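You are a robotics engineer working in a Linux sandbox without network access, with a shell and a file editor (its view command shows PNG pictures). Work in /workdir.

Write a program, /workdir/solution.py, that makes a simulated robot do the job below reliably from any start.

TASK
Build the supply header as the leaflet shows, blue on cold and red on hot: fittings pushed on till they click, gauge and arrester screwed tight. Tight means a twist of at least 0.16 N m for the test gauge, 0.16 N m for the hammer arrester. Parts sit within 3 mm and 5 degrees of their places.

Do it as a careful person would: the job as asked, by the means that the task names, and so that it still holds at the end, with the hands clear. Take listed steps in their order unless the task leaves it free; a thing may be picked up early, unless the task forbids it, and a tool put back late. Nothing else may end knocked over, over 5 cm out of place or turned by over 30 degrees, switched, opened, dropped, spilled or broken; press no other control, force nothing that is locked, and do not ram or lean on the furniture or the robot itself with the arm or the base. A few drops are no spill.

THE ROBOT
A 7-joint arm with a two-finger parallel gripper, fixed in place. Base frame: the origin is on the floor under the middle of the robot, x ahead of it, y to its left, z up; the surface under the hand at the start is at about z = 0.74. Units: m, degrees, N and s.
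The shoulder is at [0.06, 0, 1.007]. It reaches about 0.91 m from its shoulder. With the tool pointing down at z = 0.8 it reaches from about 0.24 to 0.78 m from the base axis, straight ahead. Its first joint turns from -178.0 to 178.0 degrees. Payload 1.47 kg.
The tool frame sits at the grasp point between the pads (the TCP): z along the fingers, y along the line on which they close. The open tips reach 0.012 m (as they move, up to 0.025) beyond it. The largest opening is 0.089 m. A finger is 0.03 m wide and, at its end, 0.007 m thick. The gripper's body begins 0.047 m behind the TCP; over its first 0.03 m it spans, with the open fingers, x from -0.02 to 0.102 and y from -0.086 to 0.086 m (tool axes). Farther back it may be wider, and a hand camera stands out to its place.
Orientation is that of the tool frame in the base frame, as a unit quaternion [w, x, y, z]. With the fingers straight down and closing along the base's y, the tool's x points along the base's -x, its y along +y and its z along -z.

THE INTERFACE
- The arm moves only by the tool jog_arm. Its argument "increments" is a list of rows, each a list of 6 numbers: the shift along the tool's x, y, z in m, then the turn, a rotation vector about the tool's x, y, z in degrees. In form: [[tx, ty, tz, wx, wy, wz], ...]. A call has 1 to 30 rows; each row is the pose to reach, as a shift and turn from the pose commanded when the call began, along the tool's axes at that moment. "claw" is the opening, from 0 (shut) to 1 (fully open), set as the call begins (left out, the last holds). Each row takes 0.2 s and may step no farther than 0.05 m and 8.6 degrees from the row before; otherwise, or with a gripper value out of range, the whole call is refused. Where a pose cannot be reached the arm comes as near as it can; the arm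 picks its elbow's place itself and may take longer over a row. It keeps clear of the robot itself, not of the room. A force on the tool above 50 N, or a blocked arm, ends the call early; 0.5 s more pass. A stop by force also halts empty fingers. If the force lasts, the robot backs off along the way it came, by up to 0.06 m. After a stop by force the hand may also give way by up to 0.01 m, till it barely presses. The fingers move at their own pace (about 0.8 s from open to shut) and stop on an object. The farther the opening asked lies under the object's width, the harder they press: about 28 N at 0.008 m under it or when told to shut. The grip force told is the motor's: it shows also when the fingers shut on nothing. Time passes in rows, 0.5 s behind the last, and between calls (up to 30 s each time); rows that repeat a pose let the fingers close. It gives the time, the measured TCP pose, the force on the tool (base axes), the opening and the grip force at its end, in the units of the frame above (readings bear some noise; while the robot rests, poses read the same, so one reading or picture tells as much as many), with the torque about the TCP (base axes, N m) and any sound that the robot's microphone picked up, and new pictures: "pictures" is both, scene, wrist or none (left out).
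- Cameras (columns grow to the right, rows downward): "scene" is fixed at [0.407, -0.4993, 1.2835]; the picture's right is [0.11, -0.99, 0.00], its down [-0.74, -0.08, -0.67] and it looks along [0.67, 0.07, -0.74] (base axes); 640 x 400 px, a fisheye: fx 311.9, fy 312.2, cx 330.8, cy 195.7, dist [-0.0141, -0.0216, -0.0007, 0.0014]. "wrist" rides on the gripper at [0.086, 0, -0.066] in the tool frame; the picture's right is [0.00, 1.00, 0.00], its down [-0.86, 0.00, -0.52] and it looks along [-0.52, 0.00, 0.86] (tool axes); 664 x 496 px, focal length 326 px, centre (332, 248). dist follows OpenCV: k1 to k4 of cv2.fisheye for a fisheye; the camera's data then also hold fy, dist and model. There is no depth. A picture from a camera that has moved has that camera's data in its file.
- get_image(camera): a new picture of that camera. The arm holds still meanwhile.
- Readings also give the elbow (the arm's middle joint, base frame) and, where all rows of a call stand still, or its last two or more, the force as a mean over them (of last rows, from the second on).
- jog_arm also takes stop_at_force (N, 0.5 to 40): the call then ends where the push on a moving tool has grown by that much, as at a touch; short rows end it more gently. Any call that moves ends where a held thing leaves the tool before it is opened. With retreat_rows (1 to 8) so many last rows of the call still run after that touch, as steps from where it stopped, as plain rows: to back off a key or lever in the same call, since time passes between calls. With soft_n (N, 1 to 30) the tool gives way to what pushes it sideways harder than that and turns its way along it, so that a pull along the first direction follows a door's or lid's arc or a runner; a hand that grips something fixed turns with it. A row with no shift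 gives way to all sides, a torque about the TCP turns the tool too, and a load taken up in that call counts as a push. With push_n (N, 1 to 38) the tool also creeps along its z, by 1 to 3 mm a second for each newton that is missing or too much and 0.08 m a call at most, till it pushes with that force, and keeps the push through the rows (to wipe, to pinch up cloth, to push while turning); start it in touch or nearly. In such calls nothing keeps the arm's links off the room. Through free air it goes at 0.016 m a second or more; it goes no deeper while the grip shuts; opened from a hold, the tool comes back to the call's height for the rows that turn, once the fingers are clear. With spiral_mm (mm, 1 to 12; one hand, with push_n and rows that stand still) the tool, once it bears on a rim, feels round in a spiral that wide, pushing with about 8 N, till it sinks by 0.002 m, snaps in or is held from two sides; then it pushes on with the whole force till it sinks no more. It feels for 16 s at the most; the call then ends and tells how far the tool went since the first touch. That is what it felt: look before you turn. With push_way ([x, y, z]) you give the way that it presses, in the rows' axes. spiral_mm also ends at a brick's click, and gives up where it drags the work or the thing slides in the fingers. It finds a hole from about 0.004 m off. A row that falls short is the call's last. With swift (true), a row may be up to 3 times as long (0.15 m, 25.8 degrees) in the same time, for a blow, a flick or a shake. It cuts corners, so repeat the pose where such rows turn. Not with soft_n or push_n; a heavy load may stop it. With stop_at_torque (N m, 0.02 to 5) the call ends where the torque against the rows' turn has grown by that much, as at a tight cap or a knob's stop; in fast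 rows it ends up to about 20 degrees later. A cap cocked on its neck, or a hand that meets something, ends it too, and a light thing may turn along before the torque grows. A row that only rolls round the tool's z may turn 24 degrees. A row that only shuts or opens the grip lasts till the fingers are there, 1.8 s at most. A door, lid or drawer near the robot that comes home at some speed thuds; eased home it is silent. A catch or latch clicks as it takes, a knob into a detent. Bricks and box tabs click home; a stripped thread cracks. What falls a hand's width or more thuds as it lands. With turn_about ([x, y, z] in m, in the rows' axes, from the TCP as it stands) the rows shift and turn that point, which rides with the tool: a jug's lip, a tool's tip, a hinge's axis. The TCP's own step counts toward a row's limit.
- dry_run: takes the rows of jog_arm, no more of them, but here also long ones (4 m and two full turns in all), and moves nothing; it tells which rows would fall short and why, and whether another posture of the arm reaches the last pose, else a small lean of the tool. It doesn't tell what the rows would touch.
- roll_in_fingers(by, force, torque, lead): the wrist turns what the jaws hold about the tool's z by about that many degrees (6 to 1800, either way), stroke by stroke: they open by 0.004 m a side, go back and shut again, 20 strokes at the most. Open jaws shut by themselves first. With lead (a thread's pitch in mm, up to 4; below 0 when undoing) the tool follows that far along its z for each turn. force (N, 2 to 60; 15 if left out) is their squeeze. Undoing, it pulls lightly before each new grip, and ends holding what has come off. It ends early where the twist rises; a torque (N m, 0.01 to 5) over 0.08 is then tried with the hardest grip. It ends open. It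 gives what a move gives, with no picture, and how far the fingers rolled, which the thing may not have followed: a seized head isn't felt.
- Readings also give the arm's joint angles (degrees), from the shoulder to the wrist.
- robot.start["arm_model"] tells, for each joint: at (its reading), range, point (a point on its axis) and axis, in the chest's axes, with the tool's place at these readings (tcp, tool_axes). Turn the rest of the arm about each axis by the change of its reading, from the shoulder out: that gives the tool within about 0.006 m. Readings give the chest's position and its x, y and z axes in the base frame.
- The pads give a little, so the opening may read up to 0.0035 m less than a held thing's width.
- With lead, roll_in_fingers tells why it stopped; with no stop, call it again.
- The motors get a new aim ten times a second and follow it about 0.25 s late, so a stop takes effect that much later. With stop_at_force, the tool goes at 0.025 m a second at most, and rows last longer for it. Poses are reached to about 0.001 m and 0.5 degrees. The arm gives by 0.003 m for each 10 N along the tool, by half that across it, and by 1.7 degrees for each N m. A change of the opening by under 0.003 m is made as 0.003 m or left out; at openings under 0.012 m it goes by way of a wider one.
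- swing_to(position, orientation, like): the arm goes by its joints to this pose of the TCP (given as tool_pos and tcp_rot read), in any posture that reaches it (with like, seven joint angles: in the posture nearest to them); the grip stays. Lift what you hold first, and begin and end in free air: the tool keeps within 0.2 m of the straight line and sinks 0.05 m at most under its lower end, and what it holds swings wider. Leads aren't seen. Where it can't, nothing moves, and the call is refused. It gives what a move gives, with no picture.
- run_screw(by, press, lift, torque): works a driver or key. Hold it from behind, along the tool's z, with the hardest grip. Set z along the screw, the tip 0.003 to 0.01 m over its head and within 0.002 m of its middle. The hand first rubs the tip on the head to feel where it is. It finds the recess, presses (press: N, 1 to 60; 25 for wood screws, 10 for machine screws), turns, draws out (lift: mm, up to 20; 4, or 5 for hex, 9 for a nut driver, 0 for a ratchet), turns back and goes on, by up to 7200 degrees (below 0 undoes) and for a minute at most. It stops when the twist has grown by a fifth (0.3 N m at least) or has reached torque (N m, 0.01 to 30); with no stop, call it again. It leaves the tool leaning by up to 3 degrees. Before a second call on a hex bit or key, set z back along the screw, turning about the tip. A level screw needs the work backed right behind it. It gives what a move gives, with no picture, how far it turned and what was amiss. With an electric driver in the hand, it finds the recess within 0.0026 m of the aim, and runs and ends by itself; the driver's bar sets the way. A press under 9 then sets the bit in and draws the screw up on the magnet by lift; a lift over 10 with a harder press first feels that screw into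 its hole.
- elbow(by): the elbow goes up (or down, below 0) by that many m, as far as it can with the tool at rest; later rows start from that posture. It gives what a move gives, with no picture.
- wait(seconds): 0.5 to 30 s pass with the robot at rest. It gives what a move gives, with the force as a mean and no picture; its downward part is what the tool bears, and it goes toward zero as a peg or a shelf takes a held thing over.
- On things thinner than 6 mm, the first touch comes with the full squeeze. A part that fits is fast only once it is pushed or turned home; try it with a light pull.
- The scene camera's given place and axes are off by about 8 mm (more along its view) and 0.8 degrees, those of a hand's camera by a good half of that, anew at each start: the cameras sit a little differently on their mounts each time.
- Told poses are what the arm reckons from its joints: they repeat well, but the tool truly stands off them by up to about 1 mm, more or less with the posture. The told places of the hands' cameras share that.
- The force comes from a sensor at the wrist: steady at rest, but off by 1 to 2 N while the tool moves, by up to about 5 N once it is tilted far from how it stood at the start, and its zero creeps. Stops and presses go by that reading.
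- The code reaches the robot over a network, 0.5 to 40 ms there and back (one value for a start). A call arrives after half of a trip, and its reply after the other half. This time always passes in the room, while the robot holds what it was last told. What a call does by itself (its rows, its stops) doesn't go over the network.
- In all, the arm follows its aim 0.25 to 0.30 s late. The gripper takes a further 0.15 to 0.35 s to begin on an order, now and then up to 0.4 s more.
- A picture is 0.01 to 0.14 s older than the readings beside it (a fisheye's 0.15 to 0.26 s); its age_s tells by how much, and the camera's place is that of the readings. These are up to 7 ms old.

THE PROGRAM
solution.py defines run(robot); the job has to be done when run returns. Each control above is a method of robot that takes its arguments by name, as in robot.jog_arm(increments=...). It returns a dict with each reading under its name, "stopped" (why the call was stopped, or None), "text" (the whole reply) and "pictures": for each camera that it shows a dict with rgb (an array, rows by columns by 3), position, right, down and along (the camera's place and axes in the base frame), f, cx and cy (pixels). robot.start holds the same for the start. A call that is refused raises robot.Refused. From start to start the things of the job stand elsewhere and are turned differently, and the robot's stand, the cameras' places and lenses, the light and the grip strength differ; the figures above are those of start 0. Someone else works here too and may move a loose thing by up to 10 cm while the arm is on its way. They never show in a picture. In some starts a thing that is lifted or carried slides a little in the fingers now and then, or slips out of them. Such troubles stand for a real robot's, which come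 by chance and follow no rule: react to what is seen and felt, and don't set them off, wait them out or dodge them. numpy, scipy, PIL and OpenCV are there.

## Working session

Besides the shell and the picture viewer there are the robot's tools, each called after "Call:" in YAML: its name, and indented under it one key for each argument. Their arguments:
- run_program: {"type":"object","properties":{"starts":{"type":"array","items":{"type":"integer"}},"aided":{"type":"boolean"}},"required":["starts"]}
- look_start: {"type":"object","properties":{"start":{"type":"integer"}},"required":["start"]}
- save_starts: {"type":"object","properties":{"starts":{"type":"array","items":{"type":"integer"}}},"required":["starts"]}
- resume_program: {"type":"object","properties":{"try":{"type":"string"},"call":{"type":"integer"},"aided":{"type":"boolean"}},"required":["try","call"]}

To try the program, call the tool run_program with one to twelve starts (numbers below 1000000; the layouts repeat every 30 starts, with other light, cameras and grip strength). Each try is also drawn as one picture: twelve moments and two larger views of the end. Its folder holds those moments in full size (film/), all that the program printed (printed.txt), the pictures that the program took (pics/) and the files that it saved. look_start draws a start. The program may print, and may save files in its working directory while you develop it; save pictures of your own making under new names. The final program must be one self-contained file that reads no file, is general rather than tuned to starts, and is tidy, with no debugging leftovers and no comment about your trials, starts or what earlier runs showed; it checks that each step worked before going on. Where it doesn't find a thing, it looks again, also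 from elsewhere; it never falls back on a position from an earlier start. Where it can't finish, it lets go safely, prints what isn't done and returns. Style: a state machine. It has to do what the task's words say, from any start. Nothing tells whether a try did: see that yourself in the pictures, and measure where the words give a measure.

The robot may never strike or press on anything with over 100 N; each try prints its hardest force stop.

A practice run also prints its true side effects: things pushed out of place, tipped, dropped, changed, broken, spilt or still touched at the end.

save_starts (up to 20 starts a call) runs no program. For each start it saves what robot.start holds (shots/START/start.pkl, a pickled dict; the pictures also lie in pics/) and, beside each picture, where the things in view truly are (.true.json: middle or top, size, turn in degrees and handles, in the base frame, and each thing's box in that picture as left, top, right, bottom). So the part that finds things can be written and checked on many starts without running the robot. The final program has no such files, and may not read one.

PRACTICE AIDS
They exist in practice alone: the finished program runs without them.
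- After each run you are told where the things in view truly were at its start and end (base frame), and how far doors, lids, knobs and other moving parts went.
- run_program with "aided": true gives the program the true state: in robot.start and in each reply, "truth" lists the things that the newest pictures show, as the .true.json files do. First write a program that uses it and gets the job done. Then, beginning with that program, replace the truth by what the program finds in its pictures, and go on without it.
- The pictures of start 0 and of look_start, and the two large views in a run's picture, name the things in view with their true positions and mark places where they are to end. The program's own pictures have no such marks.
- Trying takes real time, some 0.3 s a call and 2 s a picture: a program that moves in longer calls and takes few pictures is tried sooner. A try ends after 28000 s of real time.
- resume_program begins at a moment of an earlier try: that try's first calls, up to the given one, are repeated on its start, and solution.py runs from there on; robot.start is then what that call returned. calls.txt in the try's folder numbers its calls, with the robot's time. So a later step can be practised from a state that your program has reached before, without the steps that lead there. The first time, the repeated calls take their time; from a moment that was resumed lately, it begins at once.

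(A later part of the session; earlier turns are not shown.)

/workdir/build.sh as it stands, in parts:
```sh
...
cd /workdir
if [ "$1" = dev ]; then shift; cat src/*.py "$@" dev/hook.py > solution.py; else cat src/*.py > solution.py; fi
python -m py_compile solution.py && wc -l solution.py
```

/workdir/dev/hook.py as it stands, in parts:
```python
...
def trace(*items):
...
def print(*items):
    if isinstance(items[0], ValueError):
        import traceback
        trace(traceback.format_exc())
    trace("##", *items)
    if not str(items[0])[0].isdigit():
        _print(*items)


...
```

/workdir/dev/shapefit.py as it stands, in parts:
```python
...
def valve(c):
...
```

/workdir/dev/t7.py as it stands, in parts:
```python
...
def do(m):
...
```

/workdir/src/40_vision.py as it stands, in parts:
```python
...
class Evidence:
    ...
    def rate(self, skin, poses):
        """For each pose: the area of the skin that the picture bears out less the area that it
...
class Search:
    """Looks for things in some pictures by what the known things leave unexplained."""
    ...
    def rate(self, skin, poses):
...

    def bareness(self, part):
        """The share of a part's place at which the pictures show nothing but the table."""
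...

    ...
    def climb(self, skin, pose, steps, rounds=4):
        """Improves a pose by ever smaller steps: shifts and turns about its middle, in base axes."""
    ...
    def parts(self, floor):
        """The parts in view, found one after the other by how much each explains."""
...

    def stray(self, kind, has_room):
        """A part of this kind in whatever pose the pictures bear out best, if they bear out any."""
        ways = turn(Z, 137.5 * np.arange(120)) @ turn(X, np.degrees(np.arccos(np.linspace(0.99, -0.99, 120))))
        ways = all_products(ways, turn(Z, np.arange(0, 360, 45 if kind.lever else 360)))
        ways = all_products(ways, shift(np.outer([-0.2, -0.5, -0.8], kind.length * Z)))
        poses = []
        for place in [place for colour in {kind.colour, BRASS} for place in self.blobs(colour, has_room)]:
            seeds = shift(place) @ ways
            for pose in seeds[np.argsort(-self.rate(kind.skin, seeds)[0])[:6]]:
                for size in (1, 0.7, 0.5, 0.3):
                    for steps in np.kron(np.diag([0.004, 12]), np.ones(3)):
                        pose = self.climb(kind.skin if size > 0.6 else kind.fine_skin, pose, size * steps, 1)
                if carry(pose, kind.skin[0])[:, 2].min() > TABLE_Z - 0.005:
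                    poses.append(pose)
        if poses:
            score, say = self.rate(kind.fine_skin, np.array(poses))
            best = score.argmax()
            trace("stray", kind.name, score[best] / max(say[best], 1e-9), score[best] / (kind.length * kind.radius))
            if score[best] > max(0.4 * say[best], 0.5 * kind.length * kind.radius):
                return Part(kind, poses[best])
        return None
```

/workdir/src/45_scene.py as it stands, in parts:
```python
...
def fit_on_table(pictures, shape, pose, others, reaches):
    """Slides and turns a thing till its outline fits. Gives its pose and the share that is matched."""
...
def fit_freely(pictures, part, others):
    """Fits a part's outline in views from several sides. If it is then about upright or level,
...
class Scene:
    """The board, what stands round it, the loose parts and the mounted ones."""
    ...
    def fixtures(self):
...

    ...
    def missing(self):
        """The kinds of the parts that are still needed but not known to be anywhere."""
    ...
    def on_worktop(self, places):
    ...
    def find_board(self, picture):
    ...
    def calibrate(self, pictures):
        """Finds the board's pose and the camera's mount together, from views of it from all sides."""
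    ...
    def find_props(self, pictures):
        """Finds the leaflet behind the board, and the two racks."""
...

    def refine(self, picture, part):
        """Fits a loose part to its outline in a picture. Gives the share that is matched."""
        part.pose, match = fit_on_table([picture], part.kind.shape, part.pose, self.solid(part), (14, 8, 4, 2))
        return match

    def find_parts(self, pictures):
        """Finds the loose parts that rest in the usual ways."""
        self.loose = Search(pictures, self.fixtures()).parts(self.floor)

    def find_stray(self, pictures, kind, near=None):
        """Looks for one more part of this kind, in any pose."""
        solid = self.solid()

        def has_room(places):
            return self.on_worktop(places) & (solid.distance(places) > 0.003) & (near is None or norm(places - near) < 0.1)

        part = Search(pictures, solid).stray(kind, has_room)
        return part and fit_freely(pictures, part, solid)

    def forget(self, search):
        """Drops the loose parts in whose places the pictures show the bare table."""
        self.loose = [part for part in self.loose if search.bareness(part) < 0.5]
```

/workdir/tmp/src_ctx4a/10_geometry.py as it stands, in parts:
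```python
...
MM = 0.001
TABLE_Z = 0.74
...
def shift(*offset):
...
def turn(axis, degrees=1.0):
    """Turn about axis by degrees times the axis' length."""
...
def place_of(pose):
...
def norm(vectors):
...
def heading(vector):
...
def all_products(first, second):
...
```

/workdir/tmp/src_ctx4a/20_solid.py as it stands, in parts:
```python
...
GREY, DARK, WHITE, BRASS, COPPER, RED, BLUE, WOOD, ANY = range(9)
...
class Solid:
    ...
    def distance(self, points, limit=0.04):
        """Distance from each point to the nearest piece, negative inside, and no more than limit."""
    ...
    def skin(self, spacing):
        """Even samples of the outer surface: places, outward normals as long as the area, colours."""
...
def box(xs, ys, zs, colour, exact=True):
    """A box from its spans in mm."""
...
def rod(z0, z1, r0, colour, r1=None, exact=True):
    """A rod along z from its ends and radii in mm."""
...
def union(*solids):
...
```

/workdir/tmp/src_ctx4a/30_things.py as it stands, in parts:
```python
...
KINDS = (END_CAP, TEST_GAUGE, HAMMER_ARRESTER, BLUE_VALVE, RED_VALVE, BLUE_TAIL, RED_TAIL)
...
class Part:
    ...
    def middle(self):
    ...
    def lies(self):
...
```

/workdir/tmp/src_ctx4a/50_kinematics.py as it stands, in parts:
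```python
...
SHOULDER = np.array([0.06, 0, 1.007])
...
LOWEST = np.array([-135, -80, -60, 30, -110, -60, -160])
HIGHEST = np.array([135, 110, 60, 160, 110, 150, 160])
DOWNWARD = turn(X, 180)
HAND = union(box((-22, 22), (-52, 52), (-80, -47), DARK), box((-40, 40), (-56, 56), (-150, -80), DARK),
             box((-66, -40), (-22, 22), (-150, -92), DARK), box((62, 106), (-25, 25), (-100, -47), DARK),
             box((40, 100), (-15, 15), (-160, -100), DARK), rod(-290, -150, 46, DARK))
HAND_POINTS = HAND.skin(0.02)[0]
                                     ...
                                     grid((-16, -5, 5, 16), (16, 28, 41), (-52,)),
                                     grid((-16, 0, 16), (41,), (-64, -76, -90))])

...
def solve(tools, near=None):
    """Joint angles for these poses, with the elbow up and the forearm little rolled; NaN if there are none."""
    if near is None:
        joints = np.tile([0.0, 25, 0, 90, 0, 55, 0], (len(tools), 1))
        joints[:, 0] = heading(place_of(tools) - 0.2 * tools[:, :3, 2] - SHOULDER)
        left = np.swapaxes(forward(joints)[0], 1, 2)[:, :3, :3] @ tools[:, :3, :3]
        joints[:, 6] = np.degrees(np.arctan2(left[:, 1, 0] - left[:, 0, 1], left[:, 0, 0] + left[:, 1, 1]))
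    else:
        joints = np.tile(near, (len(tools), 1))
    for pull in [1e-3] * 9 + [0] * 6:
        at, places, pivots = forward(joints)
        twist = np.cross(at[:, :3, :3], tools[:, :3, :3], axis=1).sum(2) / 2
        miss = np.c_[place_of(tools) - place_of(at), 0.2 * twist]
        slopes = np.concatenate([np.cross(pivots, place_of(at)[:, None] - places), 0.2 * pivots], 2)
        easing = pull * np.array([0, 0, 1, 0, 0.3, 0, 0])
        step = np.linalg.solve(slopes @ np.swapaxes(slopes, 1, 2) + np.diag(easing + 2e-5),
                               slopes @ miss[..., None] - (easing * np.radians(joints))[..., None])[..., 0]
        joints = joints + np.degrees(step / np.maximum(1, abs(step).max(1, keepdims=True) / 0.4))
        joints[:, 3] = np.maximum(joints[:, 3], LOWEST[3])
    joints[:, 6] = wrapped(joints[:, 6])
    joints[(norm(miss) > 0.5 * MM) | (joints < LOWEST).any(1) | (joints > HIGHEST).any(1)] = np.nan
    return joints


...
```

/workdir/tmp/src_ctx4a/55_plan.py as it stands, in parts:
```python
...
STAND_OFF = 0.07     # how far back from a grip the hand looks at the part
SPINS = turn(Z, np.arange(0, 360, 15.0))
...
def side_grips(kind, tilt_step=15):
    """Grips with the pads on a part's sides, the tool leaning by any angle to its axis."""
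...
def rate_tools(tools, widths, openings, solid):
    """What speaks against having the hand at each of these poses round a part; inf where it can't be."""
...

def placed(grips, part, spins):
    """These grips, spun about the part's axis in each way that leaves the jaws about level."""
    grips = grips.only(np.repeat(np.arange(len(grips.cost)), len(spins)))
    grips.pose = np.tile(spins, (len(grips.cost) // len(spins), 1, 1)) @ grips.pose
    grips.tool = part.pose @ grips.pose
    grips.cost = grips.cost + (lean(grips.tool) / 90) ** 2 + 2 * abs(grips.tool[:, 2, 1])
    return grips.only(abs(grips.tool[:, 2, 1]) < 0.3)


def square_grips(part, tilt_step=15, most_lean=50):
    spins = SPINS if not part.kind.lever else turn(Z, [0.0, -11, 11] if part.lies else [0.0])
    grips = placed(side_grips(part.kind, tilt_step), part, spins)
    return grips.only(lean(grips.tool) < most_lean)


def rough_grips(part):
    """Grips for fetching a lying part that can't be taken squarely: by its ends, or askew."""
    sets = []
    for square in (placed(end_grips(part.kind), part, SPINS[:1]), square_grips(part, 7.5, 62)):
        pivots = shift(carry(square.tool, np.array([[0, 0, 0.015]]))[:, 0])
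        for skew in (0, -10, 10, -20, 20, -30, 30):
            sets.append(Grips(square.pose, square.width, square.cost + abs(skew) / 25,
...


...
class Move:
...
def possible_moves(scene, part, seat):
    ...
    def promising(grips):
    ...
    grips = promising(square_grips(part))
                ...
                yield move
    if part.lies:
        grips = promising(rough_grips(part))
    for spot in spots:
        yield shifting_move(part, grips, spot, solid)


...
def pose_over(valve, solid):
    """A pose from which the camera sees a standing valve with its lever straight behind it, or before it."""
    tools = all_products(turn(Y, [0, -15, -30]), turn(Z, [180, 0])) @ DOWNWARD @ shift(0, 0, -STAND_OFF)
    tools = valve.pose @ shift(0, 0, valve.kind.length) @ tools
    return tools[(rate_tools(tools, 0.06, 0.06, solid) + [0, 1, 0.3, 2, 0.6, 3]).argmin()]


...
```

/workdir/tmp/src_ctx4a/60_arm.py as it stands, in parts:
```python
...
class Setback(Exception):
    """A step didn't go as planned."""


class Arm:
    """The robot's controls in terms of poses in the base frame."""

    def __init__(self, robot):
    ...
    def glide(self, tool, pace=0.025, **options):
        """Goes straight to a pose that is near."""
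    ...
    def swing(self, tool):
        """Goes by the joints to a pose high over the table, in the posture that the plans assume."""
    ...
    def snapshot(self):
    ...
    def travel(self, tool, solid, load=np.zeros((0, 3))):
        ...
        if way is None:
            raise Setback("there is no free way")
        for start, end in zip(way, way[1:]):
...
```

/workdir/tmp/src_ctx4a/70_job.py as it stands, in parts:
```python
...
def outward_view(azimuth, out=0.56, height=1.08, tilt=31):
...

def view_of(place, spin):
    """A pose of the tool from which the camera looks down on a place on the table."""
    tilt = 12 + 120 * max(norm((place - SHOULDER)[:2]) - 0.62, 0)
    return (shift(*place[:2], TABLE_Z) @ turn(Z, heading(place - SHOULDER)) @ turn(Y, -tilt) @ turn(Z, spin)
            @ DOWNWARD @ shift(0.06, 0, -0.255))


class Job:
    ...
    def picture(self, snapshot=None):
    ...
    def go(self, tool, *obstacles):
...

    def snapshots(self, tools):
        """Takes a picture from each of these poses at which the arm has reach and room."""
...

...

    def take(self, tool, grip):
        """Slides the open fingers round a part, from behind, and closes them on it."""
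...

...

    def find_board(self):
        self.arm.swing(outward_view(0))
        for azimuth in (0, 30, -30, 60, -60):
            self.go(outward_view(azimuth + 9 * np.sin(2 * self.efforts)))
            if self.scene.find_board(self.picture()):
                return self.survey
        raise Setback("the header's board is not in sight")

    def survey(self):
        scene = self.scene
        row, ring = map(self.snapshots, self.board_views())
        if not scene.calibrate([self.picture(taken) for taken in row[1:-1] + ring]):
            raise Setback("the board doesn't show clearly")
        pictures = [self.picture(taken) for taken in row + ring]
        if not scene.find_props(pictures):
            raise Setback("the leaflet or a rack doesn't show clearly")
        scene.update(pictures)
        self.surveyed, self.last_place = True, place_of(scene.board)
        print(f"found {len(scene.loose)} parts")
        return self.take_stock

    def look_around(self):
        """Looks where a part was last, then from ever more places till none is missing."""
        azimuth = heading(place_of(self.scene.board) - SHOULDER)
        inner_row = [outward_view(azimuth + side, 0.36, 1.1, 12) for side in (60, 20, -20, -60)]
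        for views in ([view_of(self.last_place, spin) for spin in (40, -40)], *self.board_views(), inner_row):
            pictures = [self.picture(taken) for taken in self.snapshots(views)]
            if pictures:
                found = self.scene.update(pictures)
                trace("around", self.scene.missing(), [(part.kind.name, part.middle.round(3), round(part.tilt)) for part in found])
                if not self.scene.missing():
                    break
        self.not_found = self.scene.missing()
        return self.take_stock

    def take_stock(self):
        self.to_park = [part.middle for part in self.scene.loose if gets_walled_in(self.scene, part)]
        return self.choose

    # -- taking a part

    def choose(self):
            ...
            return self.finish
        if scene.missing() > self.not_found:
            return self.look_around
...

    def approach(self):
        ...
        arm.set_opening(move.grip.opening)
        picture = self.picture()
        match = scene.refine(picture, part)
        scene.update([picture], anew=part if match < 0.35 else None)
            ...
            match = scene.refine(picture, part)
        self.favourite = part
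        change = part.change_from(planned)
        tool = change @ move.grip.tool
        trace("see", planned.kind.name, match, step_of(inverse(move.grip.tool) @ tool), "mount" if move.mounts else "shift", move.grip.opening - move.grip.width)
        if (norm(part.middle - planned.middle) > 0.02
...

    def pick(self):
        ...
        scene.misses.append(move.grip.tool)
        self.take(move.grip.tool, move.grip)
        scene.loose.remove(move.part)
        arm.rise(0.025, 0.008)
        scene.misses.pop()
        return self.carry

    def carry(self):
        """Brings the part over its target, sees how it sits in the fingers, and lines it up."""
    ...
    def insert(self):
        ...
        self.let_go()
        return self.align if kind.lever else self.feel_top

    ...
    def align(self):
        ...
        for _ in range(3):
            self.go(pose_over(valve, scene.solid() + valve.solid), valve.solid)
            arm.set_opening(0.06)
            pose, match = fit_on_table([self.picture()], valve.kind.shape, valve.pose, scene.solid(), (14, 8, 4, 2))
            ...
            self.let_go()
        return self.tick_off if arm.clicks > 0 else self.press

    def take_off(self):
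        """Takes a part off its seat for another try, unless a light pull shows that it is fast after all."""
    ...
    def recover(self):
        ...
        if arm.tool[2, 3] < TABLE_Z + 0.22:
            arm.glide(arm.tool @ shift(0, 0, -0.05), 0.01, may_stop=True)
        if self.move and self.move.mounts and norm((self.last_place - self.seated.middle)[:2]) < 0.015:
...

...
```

```bash
cd /workdir; cp -r src tmp/src_ctx5a; python - <<'EOF'
import re
def sub(path, old, new, count=1):
    s = open(path).read()
    assert s.count(old) >= 1, (path, old)
    open(path, "w").write(s.replace(old, new, count))

J = "src/70_job.py"
sub(J, "return self.tick_off if arm.clicks > 0 else self.press\n\n    def take_off", "return self.tick_off if arm.clicks > 0 else self.feel_valve\n\n    def take_off")
sub(J, "self.feel_valve", "self.feel_top")
sub(J, '''def view_of(place, spin):
    """A pose of the tool from which the camera looks down on a place on the table."""
    tilt = 12 + 120 * max(norm((place - SHOULDER)[:2]) - 0.62, 0)
    return (shift(*place[:2], TABLE_Z) @ turn(Z, heading(place - SHOULDER)) @ turn(Y, -tilt) @ turn(Z, spin)
            @ DOWNWARD @ shift(0.06, 0, -0.255))
''', '''def view_of(place, spin, distance):
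    """A pose of the tool from which the camera looks down on a place on the table."""
    tilt = 12 + 120 * max(norm((place - SHOULDER)[:2]) - 0.62, 0)
    return (shift(*place[:2], TABLE_Z) @ turn(Z, heading(place - SHOULDER)) @ turn(Y, -tilt) @ turn(Z, spin)
            @ DOWNWARD @ shift(0.456 * distance - 0.056, 0, -distance))
''')
a = open(J).read()
i, j = a.index("    def snapshots(self, tools):"), a.index("    def take(self, tool, grip):")
a = a[:i] + '''    def snapshots(self, tools, *obstacles):
        """Takes a picture from each of these poses to which the arm has a way."""
        taken = []
        for tool in tools:
            if has_room(tool, self.arm.opening, self.scene.solid()):
                with suppress(NoWay):
                    self.go(tool, *obstacles)
                    taken.append(self.arm.snapshot())
        return taken

    @property
    def aside(self):
        """An angle by which views are varied, so that no look after a setback is quite like the last."""
        return 9 * np.sin(2 * self.efforts)

    def row(self, *stance):
        """Views along the table."""
        azimuth = heading(place_of(self.scene.board) - SHOULDER) + self.aside
        return [outward_view(azimuth + side, *stance) for side in (-54, -27, 0, 27, 54)]

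    def ring(self, place, distances=(0.255, 0.31)):
        """Views of a place from four sides, each from the first distance at which there is room."""
        solid = self.scene.solid()
        sides = [[view_of(place, spin + self.aside, far) for far in distances] for spin in (125, 45, -45, -125)]
        return [max(views, key=lambda tool: has_room(tool, self.arm.opening, solid)) for views in sides]

''' + a[j:]
i, j = a.index("    def find_board(self):"), a.index("    def take_stock(self):")
a = a[:i] + '''    def find_board(self):
        self.scene = Scene()
        self.arm.swing(outward_view(0))
        for azimuth in (0, 30, -30, 60, -60):
            self.go(outward_view(azimuth + self.aside))
            if self.scene.find_board(self.picture()):
                return self.survey
        raise Setback("the header's board is not in sight")

    def survey(self):
        scene = self.scene
        row, ring = self.snapshots(self.row()), self.snapshots(self.ring(place_of(scene.board)))
        if len(row + ring) < 6 or not scene.calibrate([self.picture(taken) for taken in row[1:-1] + ring]):
            raise Setback("the board doesn't show clearly")
        pictures = [self.picture(taken) for taken in row + ring]
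        if not scene.find_props(pictures):
            raise Setback("the leaflet or a rack doesn't show clearly")
        scene.find_parts(pictures)
        self.surveyed, self.last_place = True, place_of(scene.board)
        print(f"found {len(scene.loose)} parts")
        return self.take_stock

    def look_around(self):
        """Looks where a part was last, then from ever more places till none is missing."""
        scene = self.scene
        for views in (self.ring(self.last_place), self.row(), self.ring(place_of(scene.board)), self.row(0.36, 1.1, 12)):
            pictures = [self.picture(taken) for taken in self.snapshots(views)]
            scene.forget(pictures)
            for kind in scene.missing() * 2:
                glimpse = kind in scene.missing() and scene.find_stray(pictures, [kind])
                if glimpse:
                    self.inspect(glimpse)
            trace("around", [kind.name for kind in scene.missing()])
            if not scene.missing():
                break
        self.not_found = len(scene.missing())
        return self.take_stock

    def inspect(self, glimpse):
        """Makes sure from near by what has been glimpsed, and how it lies."""
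        taken = self.snapshots(self.ring(glimpse.middle, (0.17, 0.2, 0.255, 0.31)), glimpse.solid)
        part = self.scene.find_stray([self.picture(snapshot) for snapshot in taken], KINDS, glimpse.middle)
        trace("inspect", glimpse.kind.name, glimpse.middle, glimpse.tilt, len(taken), part and (part.kind.name, part.middle.round(4), round(part.tilt)))
        if part:
            self.scene.loose.append(part)
            self.favourite = part

''' + a[j:]
open(J, "w").write(a)
sub(J, "if scene.missing() > self.not_found:", "if len(scene.missing()) > self.not_found:")
a = open(J).read()
i, j = a.index("        picture = self.picture()\n        match = scene.refine"), a.index("        self.favourite = part\n        change")
a = a[:i] + '''        scene.confirm(self.picture(), part)
        if part not in scene.loose or len(scene.missing()) > self.not_found:
            print(f"the {part.kind.name} or a part near it has been moved")
            return self.look_around
''' + a[j:]
open(J, "w").write(a)
sub(J, '''trace("see", planned.kind.name, match, step''', '''trace("see", planned.kind.name, step''')
sub(J, '''        self.take(move.grip.tool, move.grip)
        scene.loose.remove(move.part)
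''', '''        scene.loose.remove(move.part)
        self.take(move.grip.tool, move.grip)
''')
sub(J, '''            self.go(pose_over(valve, scene.solid() + valve.solid), valve.solid)
''', '''            view = pose_over(valve, scene.solid() + valve.solid)
            if view is None:
                break
            self.go(view, valve.solid)
''')
sub(J, "arm.glide(arm.tool @ shift(0, 0, -0.05), 0.01, may_stop=True)", "arm.glide(arm.tool @ shift(0, 0, -STAND_OFF), 0.01, may_stop=True)")

S = "src/45_scene.py"
a = open(S).read()
i = a.index("    def refine(self, picture, part):")
a = a[:i] + '''    def find_parts(self, pictures):
        """Finds the loose parts that rest in the usual ways."""
        self.loose = Search(pictures, self.fixtures()).parts(self.floor)

    def find_stray(self, pictures, kinds, near=None):
        """Looks for one more part of any of these kinds, in any pose."""
        solid = self.solid()

        def has_room(places):
            free = self.on_worktop(places) & (solid.distance(places) > 0.003)
            return free if near is None else free & (norm(places - near) < 0.06)

        part = pictures and Search(pictures, solid).stray(kinds, has_room)
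        return part and fit_freely(pictures, part, solid)

    def forget(self, pictures):
        """Drops the loose parts in whose places the pictures show the bare table."""
        search = Search(pictures, self.solid())
        self.loose = [part for part in self.loose if not pictures or search.bareness(part) < 0.5]

    def confirm(self, picture, part):
        """Fits a loose part to a picture taken from near by, and drops it if it isn't there."""
        others = self.solid(part)
        part.pose, match = fit_on_table([picture], part.kind.shape, part.pose, others, (14, 8, 4, 2))
        score, say = Search([picture], others).rate(part.kind.fine_skin, part.pose[None])[:, 0]
        trace("confirm", match, score / max(say, 1e-9))
        if match < 0.35 and score < 0.6 * say:
            self.loose.remove(part)
        self.forget([picture])


'''
open(S, "w").write(a)

V = "src/40_vision.py"
a = open(V).read()
i = a.index("    def stray(self, kind, has_room):")
a = a[:i] + '''    def tumbled(self, kind, place):
        """The poses, of all that there are, in which a part of this kind best fits a blob at this place."""
        ways = turn(Z, 137.5 * np.arange(120)) @ turn(X, np.degrees(np.arccos(np.linspace(0.99, -0.99, 120))))
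        ways = all_products(ways, turn(Z, np.arange(0, 360, 45 if kind.lever else 360)))
        seeds = shift(place) @ all_products(ways, shift(np.outer([-0.2, -0.5, -0.8], kind.length * Z)))
        for pose in seeds[np.argsort(-self.rate(kind.skin, seeds)[0])[:6]]:
            for size in (1, 0.7, 0.5, 0.3):
                for steps in np.kron(np.diag([0.004, 12]), np.ones(3)):
                    pose = self.climb(kind.skin if size > 0.6 else kind.fine_skin, pose, size * steps, 1)
            if carry(pose, kind.skin[0])[:, 2].min() > TABLE_Z - 0.005:
                yield pose

    def stray(self, kinds, has_room):
        """The part of one of these kinds, in any pose, that the pictures bear out best; None if none will do."""
        blobs = {colour: list(self.blobs(colour, has_room)) for colour in {BRASS, *(kind.colour for kind in kinds)}}
        best, most = None, 0
        for kind in kinds:
            for place in [place for colour in {kind.colour, BRASS} for place in blobs[colour]]:
                for pose in self.tumbled(kind, place):
                    score, say = self.rate(kind.fine_skin, pose[None])[:, 0]
                    if score > max(most, 0.4 * say, 0.5 * kind.length * kind.radius):
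                        best, most = Part(kind, pose), score
        return best


'''
open(V, "w").write(a)

K = "src/50_kinematics.py"
sub(K, '''HAND = union(box((-22, 22), (-52, 52), (-80, -47), DARK), box((-40, 40), (-56, 56), (-150, -80), DARK),
             box((-66, -40), (-22, 22), (-150, -92), DARK), box((62, 106), (-25, 25), (-100, -47), DARK),
             box((40, 100), (-15, 15), (-160, -100), DARK), rod(-290, -150, 46, DARK))''',
'''
# The hand and its camera, with the room that they pass through in backing off from a grip.
HAND = union(box((-22, 22), (-52, 52), (-80, -47), DARK), box((-40, 40), (-56, 56), (-150, -80), DARK),
             box((-66, -40), (-22, 22), (-220, -92), DARK), box((62, 106), (-25, 25), (-170, -47), DARK),
             box((40, 100), (-15, 15), (-230, -100), DARK), rod(-290, -150, 46, DARK))''')
sub(K, "(41,), (-64, -76, -90))", "(41,), (-64, -76, -90, -110, -130))")
sub(K, '''    """Joint angles for these poses, with the elbow up and the forearm little rolled; NaN if there are none."""''',
       '''    """Joint angles for these poses, near a given posture or else with the elbow up and the forearm
    little rolled; NaN if there are none."""''')
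sub(K, '''        joints = np.tile(near, (len(tools), 1))
''', '''        joints = np.tile(near, (len(tools), 1))
    first = joints.copy()
''')
sub(K, "(easing * np.radians(joints))", "(easing * np.radians(joints - first))")
sub(K, '''    joints[(norm(miss) > 0.5 * MM) | (joints < LOWEST).any(1) | (joints > HIGHEST).any(1)] = np.nan
''', '''    beyond = np.maximum(LOWEST - joints, joints - HIGHEST) > (0 if near is None else abs(first - joints) + 90)
    joints[(norm(miss) > 0.5 * MM) | beyond.any(1)] = np.nan
''')
sub(K, "beyond = np.maximum(LOWEST - joints, joints - HIGHEST) > (0 if near is None else abs(first - joints) + 90)",
       "beyond = (joints < LOWEST) | (joints > HIGHEST) if near is None else abs(joints - near) > 70")

P = "src/55_plan.py"
sub(P, '''def placed(grips, part, spins):
    """These grips, spun about the part's axis in each way that leaves the jaws about level."""''',
'''def placed(grips, part, spins, slant=0.3):
    """These grips, spun about the part's axis in each way that leaves the jaws no more than this off level."""''')
sub(P, "abs(grips.tool[:, 2, 1]) < 0.3)", "abs(grips.tool[:, 2, 1]) < slant)")
sub(P, '''def square_grips(part, tilt_step=15, most_lean=50):
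    spins = SPINS if not part.kind.lever else turn(Z, [0.0, -11, 11] if part.lies else [0.0])
    grips = placed(side_grips(part.kind, tilt_step), part, spins)
''', '''def square_grips(part, tilt_step=15, most_lean=50, slant=0.3):
    spins = SPINS if not part.kind.lever else turn(Z, [0.0, -11, 11] if part.lies else [0.0])
    grips = placed(side_grips(part.kind, tilt_step), part, spins, 0.75 if part.kind.lever else slant)
''')
sub(P, '''    """Grips for fetching a lying part that can't be taken squarely: by its ends, or askew."""
    sets = []
''', '''    """Grips for fetching a part that can't be taken squarely: with slanting jaws, by its ends, or askew."""
    sets = [square_grips(part, 15, 62, 0.75)]
''')
sub(P, '''    if part.lies:
        grips = promising(rough_grips(part))
''', '''    grips = promising(rough_grips(part))
''')
sub(P, "turn(Y, [0, -15, -30]), turn(Z, [180, 0])", "turn(Y, [0, 15, 30]), turn(Z, [180, 0])")
sub(P, '''    return tools[(rate_tools(tools, 0.06, 0.06, solid) + [0, 1, 0.3, 2, 0.6, 3]).argmin()]
''', '''    costs = rate_tools(tools, 0.06, 0.06, solid) + [0, 1, 0.3, 2, 0.6, 3]
    return tools[costs.argmin()] if np.isfinite(costs.min()) else None
''')
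A = "src/60_arm.py"
sub(A, '''    """A step didn't go as planned."""
''', '''    """A step didn't go as planned."""


class NoWay(Setback):
    """A move wasn't begun, as no free way was found for it."""
''')
sub(A, 'raise Setback("there is no free way")', 'raise NoWay("there is no free way")')
H = "dev/hook.py"
sub(H, '''    if not str(items[0])[0].isdigit():
''', '''    if str(items[0]).startswith(("not mounted", "the header is built")):
''')
EOF
cat dev/common.py; cat dev/t7.py; cat dev/t4.py; cat dev/t11.py
```

```text
import sys,glob,pickle,json,time,types
import numpy as np, cv2
np.set_printoptions(precision=4,suppress=True,linewidth=170)
sys.path.insert(0,'/workdir')
src=''.join(open(f).read() for f in sorted(glob.glob('/workdir/src/*.py')))
S=types.ModuleType('S'); sys.modules['S']=S; exec(compile(src,'solution.py','exec'),S.__dict__); S.trace=lambda *a:None
globals().update({k:v for k,v in S.__dict__.items() if not k.startswith('__')})
PAL=np.array([(110,110,110),(0,0,0),(255,255,255),(0,220,255),(40,120,255),(0,0,220),(255,60,0),(120,160,190),(255,0,255)],'u1')
def loadp(f): return pickle.load(open(f,'rb'))['pictures']['wrist']
def tiles(ims,cols,out,scale=1):
    ims=[cv2.resize(i,None,fx=scale,fy=scale,interpolation=cv2.INTER_AREA if scale<1 else cv2.INTER_CUBIC) for i in ims]
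    h=max(i.shape[0] for i in ims); w=max(i.shape[1] for i in ims)
    ims=[cv2.copyMakeBorder(i,0,h-i.shape[0],0,w-i.shape[1],0) for i in ims]
    while len(ims)%cols: ims.append(ims[0]*0)
    cv2.imwrite(out,np.vstack([np.hstack(ims[i:i+cols]) for i in range(0,len(ims),cols)]))
def lying(c,yaw,L,r,lever=0):
    P=shift(c[0],c[1],TABLE_Z+r)@turn(Z,yaw)@turn(X,90)@shift(0,0,-L/2)
    return P@turn(Z,-11)@shift(-lever,0,0)@shift(0,0,0) if not lever else shift(-lever*np.cos(np.radians(yaw)),-lever*np.sin(np.radians(yaw)),0)@P@turn(Z,-11)
def pic(p,mount=np.eye(4),around=None,opening=0.0887):
    cam=np.eye(4); cam[:3]=np.array([p['right'],p['down'],p['along'],p['position']]).T
    return Picture(p,cam@inverse(CAMERA),opening,mount,TABLE if around is None else around)
def overlay(P,solid,camera=None):
    im=np.ascontiguousarray(P.rgb[...,::-1].astype('u1')); old=P.camera
    if camera is not None: P.camera=camera
    P.fans={}; lab=P.render(solid,1)[0]; P.camera=old; P.fans={}
    im[cv2.morphologyEx((lab+1).astype('u1'),cv2.MORPH_GRADIENT,np.ones((2,2)))>0]=(0,255,0); return im
def classes(P): return PAL[P.chances.argmax(0)]
def readlog(d):
    out=[]; f=open(d+'/log.pkl','rb')
    while True:
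        try: out.append(pickle.load(f))
        except EOFError: return out
def decode(reply):
    r=dict(reply); r['pictures']={k:{**v,'rgb':cv2.imdecode(v['rgb'],1)} for k,v in reply['pictures'].items()}; return r
def shots_of(d):
    L=readlog(d); out=[]; last=L[0][2]
    for name,args,r in L[1:]:
        if isinstance(r,dict):
            if 'tool_pos' in r: last=r
            if 'wrist' in r['pictures']:
                T=shift(last['tool_pos']); T[:3,:3]=Rotation.from_quat(np.roll(last['tcp_rot'],-1)).as_matrix()
                out.append((decode(r)['pictures']['wrist'],T,last['opening'],r.get('truth')))
    return out
def survey_dir(n): return f'/workdir/runs/{12+n//10:03d}_start{n}'
NAMES={'brass end cap':END_CAP,'test gauge':TEST_GAUGE,'hammer arrester':HAMMER_ARRESTER,'blue shut-off valve':BLUE_VALVE,'red shut-off valve':RED_VALVE,'blue pipe tail':BLUE_TAIL,'red pipe tail':RED_TAIL}
def true_part(t):
    k=NAMES[t['name']]; c=t['centre']
    if t['tilt']>60: return Part(k,lying(c,t['yaw'],k.length,k.radius,k.lever/2))
    return Part(k,shift(c)@turn(Z,t['yaw']-90)@shift(-k.lever/2,0,-k.length/2))
def true_layout(n):
    things={}
    for name,args,r in readlog(survey_dir(n)):
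        for t in r.get('truth') or []: things[(t['name'],tuple(t['centre']))]=t
    parts=[true_part(t) for t in things.values() if t['name'] in NAMES]
    tails=[np.mean([p.middle for p in parts if p.kind is k],0) for k in (BLUE_TAIL,RED_TAIL)]
    board=shift(np.mean(tails,0)*[1,1,0]+[0,0,TABLE_Z])@turn(Z,round(heading(tails[0]-tails[1]))-90)@shift(-0.09,0,0)
    return board,parts,[t for t in things.values() if t['name'] not in NAMES]
def load_scene(n):
    sc=Scene(); sc.mount,sc.board,pr=pickle.load(open(f'/workdir/tmp/scene{n}.pkl','rb')); sc.props=[Solid(**p) for p in pr]; sc.table=WORKTOP.at(sc.board); return sc
def topview(solid,centre,size=0.3,px=300,label=''):
    """view from above, robot at the bottom"""
    t=np.linspace(size/2,-size/2,px); g=grid(t,t); eye=np.r_[centre[:2],30.]
    rays=unit(np.c_[g+centre[:2],np.full(len(g),TABLE_Z)]-eye); d,piece=solid.cast(eye,rays)
    im=np.ascontiguousarray(PAL[np.where(piece<0,0,solid.colour[piece])].reshape(px,px,3))
    r=unit((SHOULDER-centre)[:2]); cv2.arrowedLine(im,(px//2,px//2),(int(px/2-r[1]*px*0.3),int(px/2-r[0]*px*0.3)),(0,255,0),1)
    cv2.putText(im,label,(3,14),0,0.5,(0,255,0),1); return im
def tool_of(r):
    T=shift(r['tool_pos']); T[:3,:3]=Rotation.from_quat(np.roll(r['tcp_rot'],-1)).as_matrix(); return T
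def pics_of(d):
    """call number -> (shot, tool, opening, truth)"""
    L=readlog(d); out={}; last=L[0][2]
    for i,(name,args,r) in enumerate(L):
        if isinstance(r,dict):
            if 'tool_pos' in r: last=r
            if 'wrist' in r['pictures'] and i: out[i]=(decode(r)['pictures']['wrist'],tool_of(last),last['opening'],r.get('truth'))
    return out
def state_at(d,call):
    """scene etc. as saved by the hook just before that call"""
    class U(pickle.Unpickler):
        def persistent_load(self,name): return [k for k in KINDS if k.name==name][0]
        def find_class(self,mod,name): return getattr(S,name) if hasattr(S,name) and not mod.startswith('numpy') else super().find_class(mod,name)
    f=open(d+'/states.pkl','rb'); best=None
    while True:
        try: c,st=U(f).load()
        except EOFError: return best
        if c>call: return best
        best=types.SimpleNamespace(**st)
def bgr(shot): return np.ascontiguousarray(np.asarray(shot['rgb'])[...,::-1].astype('u1'))
def edgeview(p,solid,others,reach=3,zoom=3,pad=12,size=None):
    """crop round a solid: model outline points green, found edge points red (miss>1.2) or yellow"""
    eye=place_of(p.camera); px=p.project(solid.skin(0.004)[0]); lo=np.maximum(px.min(0)-pad,0).astype(int); hi=np.minimum(px.max(0)+pad,p.size).astype(int)
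    if size: zoom=size/(hi-lo).max()
    im=cv2.resize(np.ascontiguousarray(p.rgb[lo[1]:hi[1],lo[0]:hi[0],::-1].astype('u1')),None,fx=zoom,fy=zoom,interpolation=cv2.INTER_CUBIC)
    pts,nor,pix,n=p.edges(p.camera,solid,others,reach); m=p.project(pts); miss=((m-pix)*nor).sum(1)
    f=lambda q:tuple(((q-lo+0.5)*zoom).astype(int).tolist())
    for a,b,e in zip(m,pix,miss): cv2.circle(im,f(a),1,(0,255,0),-1); cv2.circle(im,f(b),1,(0,0,255) if abs(e)>1.2 else (0,255,255),-1)
    cv2.putText(im,f'{(abs(miss)<1.2).sum()}/{len(pts)}/{n}',(2,12),0,0.45,(255,255,255),1)
    return im
def states_of(d):
    class U(pickle.Unpickler):
        def persistent_load(self,name): return [k for k in KINDS if k.name==name][0]
        def find_class(self,mod,name): return getattr(S,name) if hasattr(S,name) and not mod.startswith('numpy') else super().find_class(mod,name)
    f=open(d+'/states.pkl','rb'); out={}
    while True:
        try: c,st=U(f).load()
        except EOFError: return out
        out[c]=types.SimpleNamespace(**st)
def snaps_of(d,L=None):
    """call -> (lazy shot, tool, opening, truth)"""
    L=L or readlog(d); out={}; last=L[0][2]
    for i,(name,args,r) in enumerate(L):
        if isinstance(r,dict):
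            if 'tool_pos' in r: last=r
            if 'wrist' in r['pictures'] and i: out[i]=(lambda r=r:decode(r)['pictures']['wrist'],tool_of(last),last['opening'],r.get('truth'))
    return out
def picture_at(sn,sc): return Picture(sn[0](),sn[1],sn[2],sc.mount,sc.solid())
from common import *
N=[int(a) for a in sys.argv[1:]] or range(30)
AB={END_CAP:'c',TEST_GAUGE:'G',HAMMER_ARRESTER:'A',BLUE_VALVE:'v',RED_VALVE:'v',BLUE_TAIL:'t',RED_TAIL:'t'}
def go(q,tool,solid,pts):
    g=solve(tool[None])[0]; w=route(solid,q,g,pts,1) if np.isfinite(g[0]) else None
    if w is None and np.isfinite(g[0]): w=route(solid,q,g,pts,0.4); out.append('tight')
    if w is None: out.append('NOROUTE')
    return g if np.isfinite(g[0]) else q
def do(m):
    global q
    T=m.grip.tool; T2=m.target@m.grip.pose
    go(q,T@shift(0,0,-STAND_OFF),sc.solid(),finger_points(m.grip.opening)); sc.loose.remove(m.part)
    q=solve((shift(0,0,0.025)@T)[None])[0]
    if not np.isfinite(q[0]): out.append('NOLIFT'); q=solve(T[None])[0]
    go(q,shift(0,0,HOVER+0.018*m.mounts)@T2,sc.solid(),np.r_[finger_points(m.grip.width),carry(inverse(m.grip.pose),m.part.kind.skin[0])])
    q=solve((T2@shift(0,0,-STAND_OFF))[None])[0]
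    new=Part(m.part.kind,m.target); (sc.mounted if m.mounts else sc.loose).append(new)
    out.append(f"{AB[new.kind]}{lean(T):.0f}{'e' if abs(m.grip.pose[2,1])>0.9 else ''}{'s%d'%round((m.grip.opening-m.grip.width-SLACK)/0.0008) if m.grip.opening-m.grip.width>SLACK+1e-4 else ''}{'>' if m.mounts else '^' if new.tilt<10 else '_'}{lean(T2):.0f}")
    if m.mounts and not new.kind.lead:
        P=fingertip_pose(new.middle+new.kind.length/2*Z,sc.solid(),T2)
        if P is None: out.append('NOPRESS')
        else:
            q=go(q,shift(0,0,0.026)@P,sc.solid(),finger_points(0))
            if lean(P)>1: out[-1]+=f'p{lean(P):.0f}'
    if m.mounts and new.kind.lever:
        P=pose_over(new,sc.solid()); q=go(q,P,sc.solid(),finger_points(0.06))
        if (inverse(new.pose)@P)[0,0]>0: out[-1]+='N'
    return new
for n in N:
    sc=load_scene(n); sc.loose=true_layout(n)[1]; out=[]; t0=time.time(); q=np.array([0,-10,0,105,0,80,0.])
    for p in list(sc.loose):
        if gets_walled_in(sc,p):
            out.append('PARK'); m=plan_move(sc,p,None)
            if m: do(m)
            else: out.append('FAIL '+p.kind.name+str(p.middle.round(3)))
    for seat in SEATS:
        for k in range(4):
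            m=None
            for p in sorted([p for p in sc.loose if p.kind is seat.kind],key=lambda p:(p.tilt>10,norm(p.middle-place_of(seat.pose(sc.board))))):
                m=plan_move(sc,p,seat)
                if m: break
            if not m: out.append('FAIL '+p.kind.name+str(p.middle.round(3))); sc.mounted.append(Part(seat.kind,seat.pose(sc.board))); break
            do(m)
            if m.mounts: break
        else: out.append('LOOP')
    print(n,round(time.time()-t0),*out,flush=True)
from common import *
N=[int(a) for a in sys.argv[1:]] or range(30)
def cmp(parts,found):
    out=[]; used=set(); worst=[0,0]
    for p in parts:
        f=min(found,key=lambda f:norm(f.middle-p.middle)) if found else None
        d=norm(f.middle-p.middle) if f else 9
        if d>0.02: out.append(f'MISS {p.kind.name} {p.middle.round(2)}'); continue
        used.add(f); a=angle_between(f.pose[:3,2],p.pose[:3,2]); l=angle_between(f.pose[:3,0],p.pose[:3,0]) if p.kind.lever else 0
        if f.kind is not p.kind or a>12 or l>15 or d>0.007: out.append(f'BAD {p.kind.name} {p.middle.round(2)} as {f.kind.name} d{d*1000:.0f} a{a:.0f} l{l:.0f}')
        else: worst=np.maximum(worst,[d*1000,max(a,l)])
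    out+=[f'EXTRA {f.kind.name} {f.middle.round(2)} t{f.tilt:.0f} {np.round(f.score,2)}' for f in found if f not in used]
    return np.round(worst,1),np.round(np.min([f.score for f in used],0),2),out
if __name__=='__main__':
  for n in N:
    board,parts,oth=true_layout(n); sh=shots_of(survey_dir(n)); sc=Scene(); T=[time.time()]
    mk=lambda i:Picture(*sh[i][:3],sc.mount,sc.fixtures())
    for i in (2,3,1,4,0,5):
        if sc.find_board(mk(i)): break
    e0=step_of(inverse(board)@sc.board); T.append(time.time())
    az=heading(place_of(board)-SHOULDER); ok=sc.calibrate([mk(i) for i in range(10) if i>5 or abs(-75+30*i-az)<50]); e=step_of(inverse(board)@sc.board); T.append(time.time())
    az=heading(place_of(board)-SHOULDER); Ps=[mk(i) for i in range(10) if i>5 or abs(-75+30*i-az)<62]
    ok2=sc.find_props(Ps); T.append(time.time())
    racks=[(step_of(inverse(board)@r.frame[0])[[0,1,5]]*[1000,1000,1]).round() for r in sc.props[1:]]
    lf=[t for t in oth if t['name']=='leaflet']
    L=sc.props[0].frame[0] if sc.props else np.eye(4); le=(np.round((place_of(L)-lf[0]['centre'])[:2]*1000),round(wrapped(heading(L[:3,1])-180-lf[0]['yaw']))) if lf else ''
    found=sc.update(Ps); T.append(time.time())
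    print(n,ok,ok2,(e[[0,1,5]]*[1000,1000,1]).round(1),*racks,*le,np.diff(T).round(1),*cmp(parts,found),flush=True)
    pickle.dump((sc.mount,sc.board,[vars(p) for p in sc.props]),open(f'/workdir/tmp/scene{n}.pkl','wb'))
# general search on the pictures after drops
from common import *
S.trace=lambda *a:print('    ',*[np.round(v,3) if not isinstance(v,str) else v for v in a])
for r,a in [x.split(':') for x in sys.argv[1:]]:
    d=glob.glob(f'/workdir/runs/{r}')[0]; SN=snaps_of(d); ST=states_of(d); ids=[i for i in SN if i>int(a)][:2]; sc=ST[ids[0]].scene; k=ST[ids[0]].move.part.kind
    P=[picture_at(SN[i],sc) for i in ids]; t0=time.time(); part=sc.find_stray(P,k)
    if not part: print(r,a,'NONE'); continue
    c=carry(part.pose,np.array([[k.lever/2,0,k.length/2]]))[0]
    t=min((t for i in ids for t in SN[i][3] if NAMES.get(t['name']) is k),key=lambda t:norm(c-t['centre']))
    print(r,a,k.name,'%.1fs'%(time.time()-t0),'err',((t['centre']-c)*1000).round(1),'tilt',t['tilt'],round(part.tilt,1),'yaw',t['yaw'],round(wrapped(heading(part.pose[:3,2])+90)),'lever up %.2f'%part.pose[2,0],flush=True)
```

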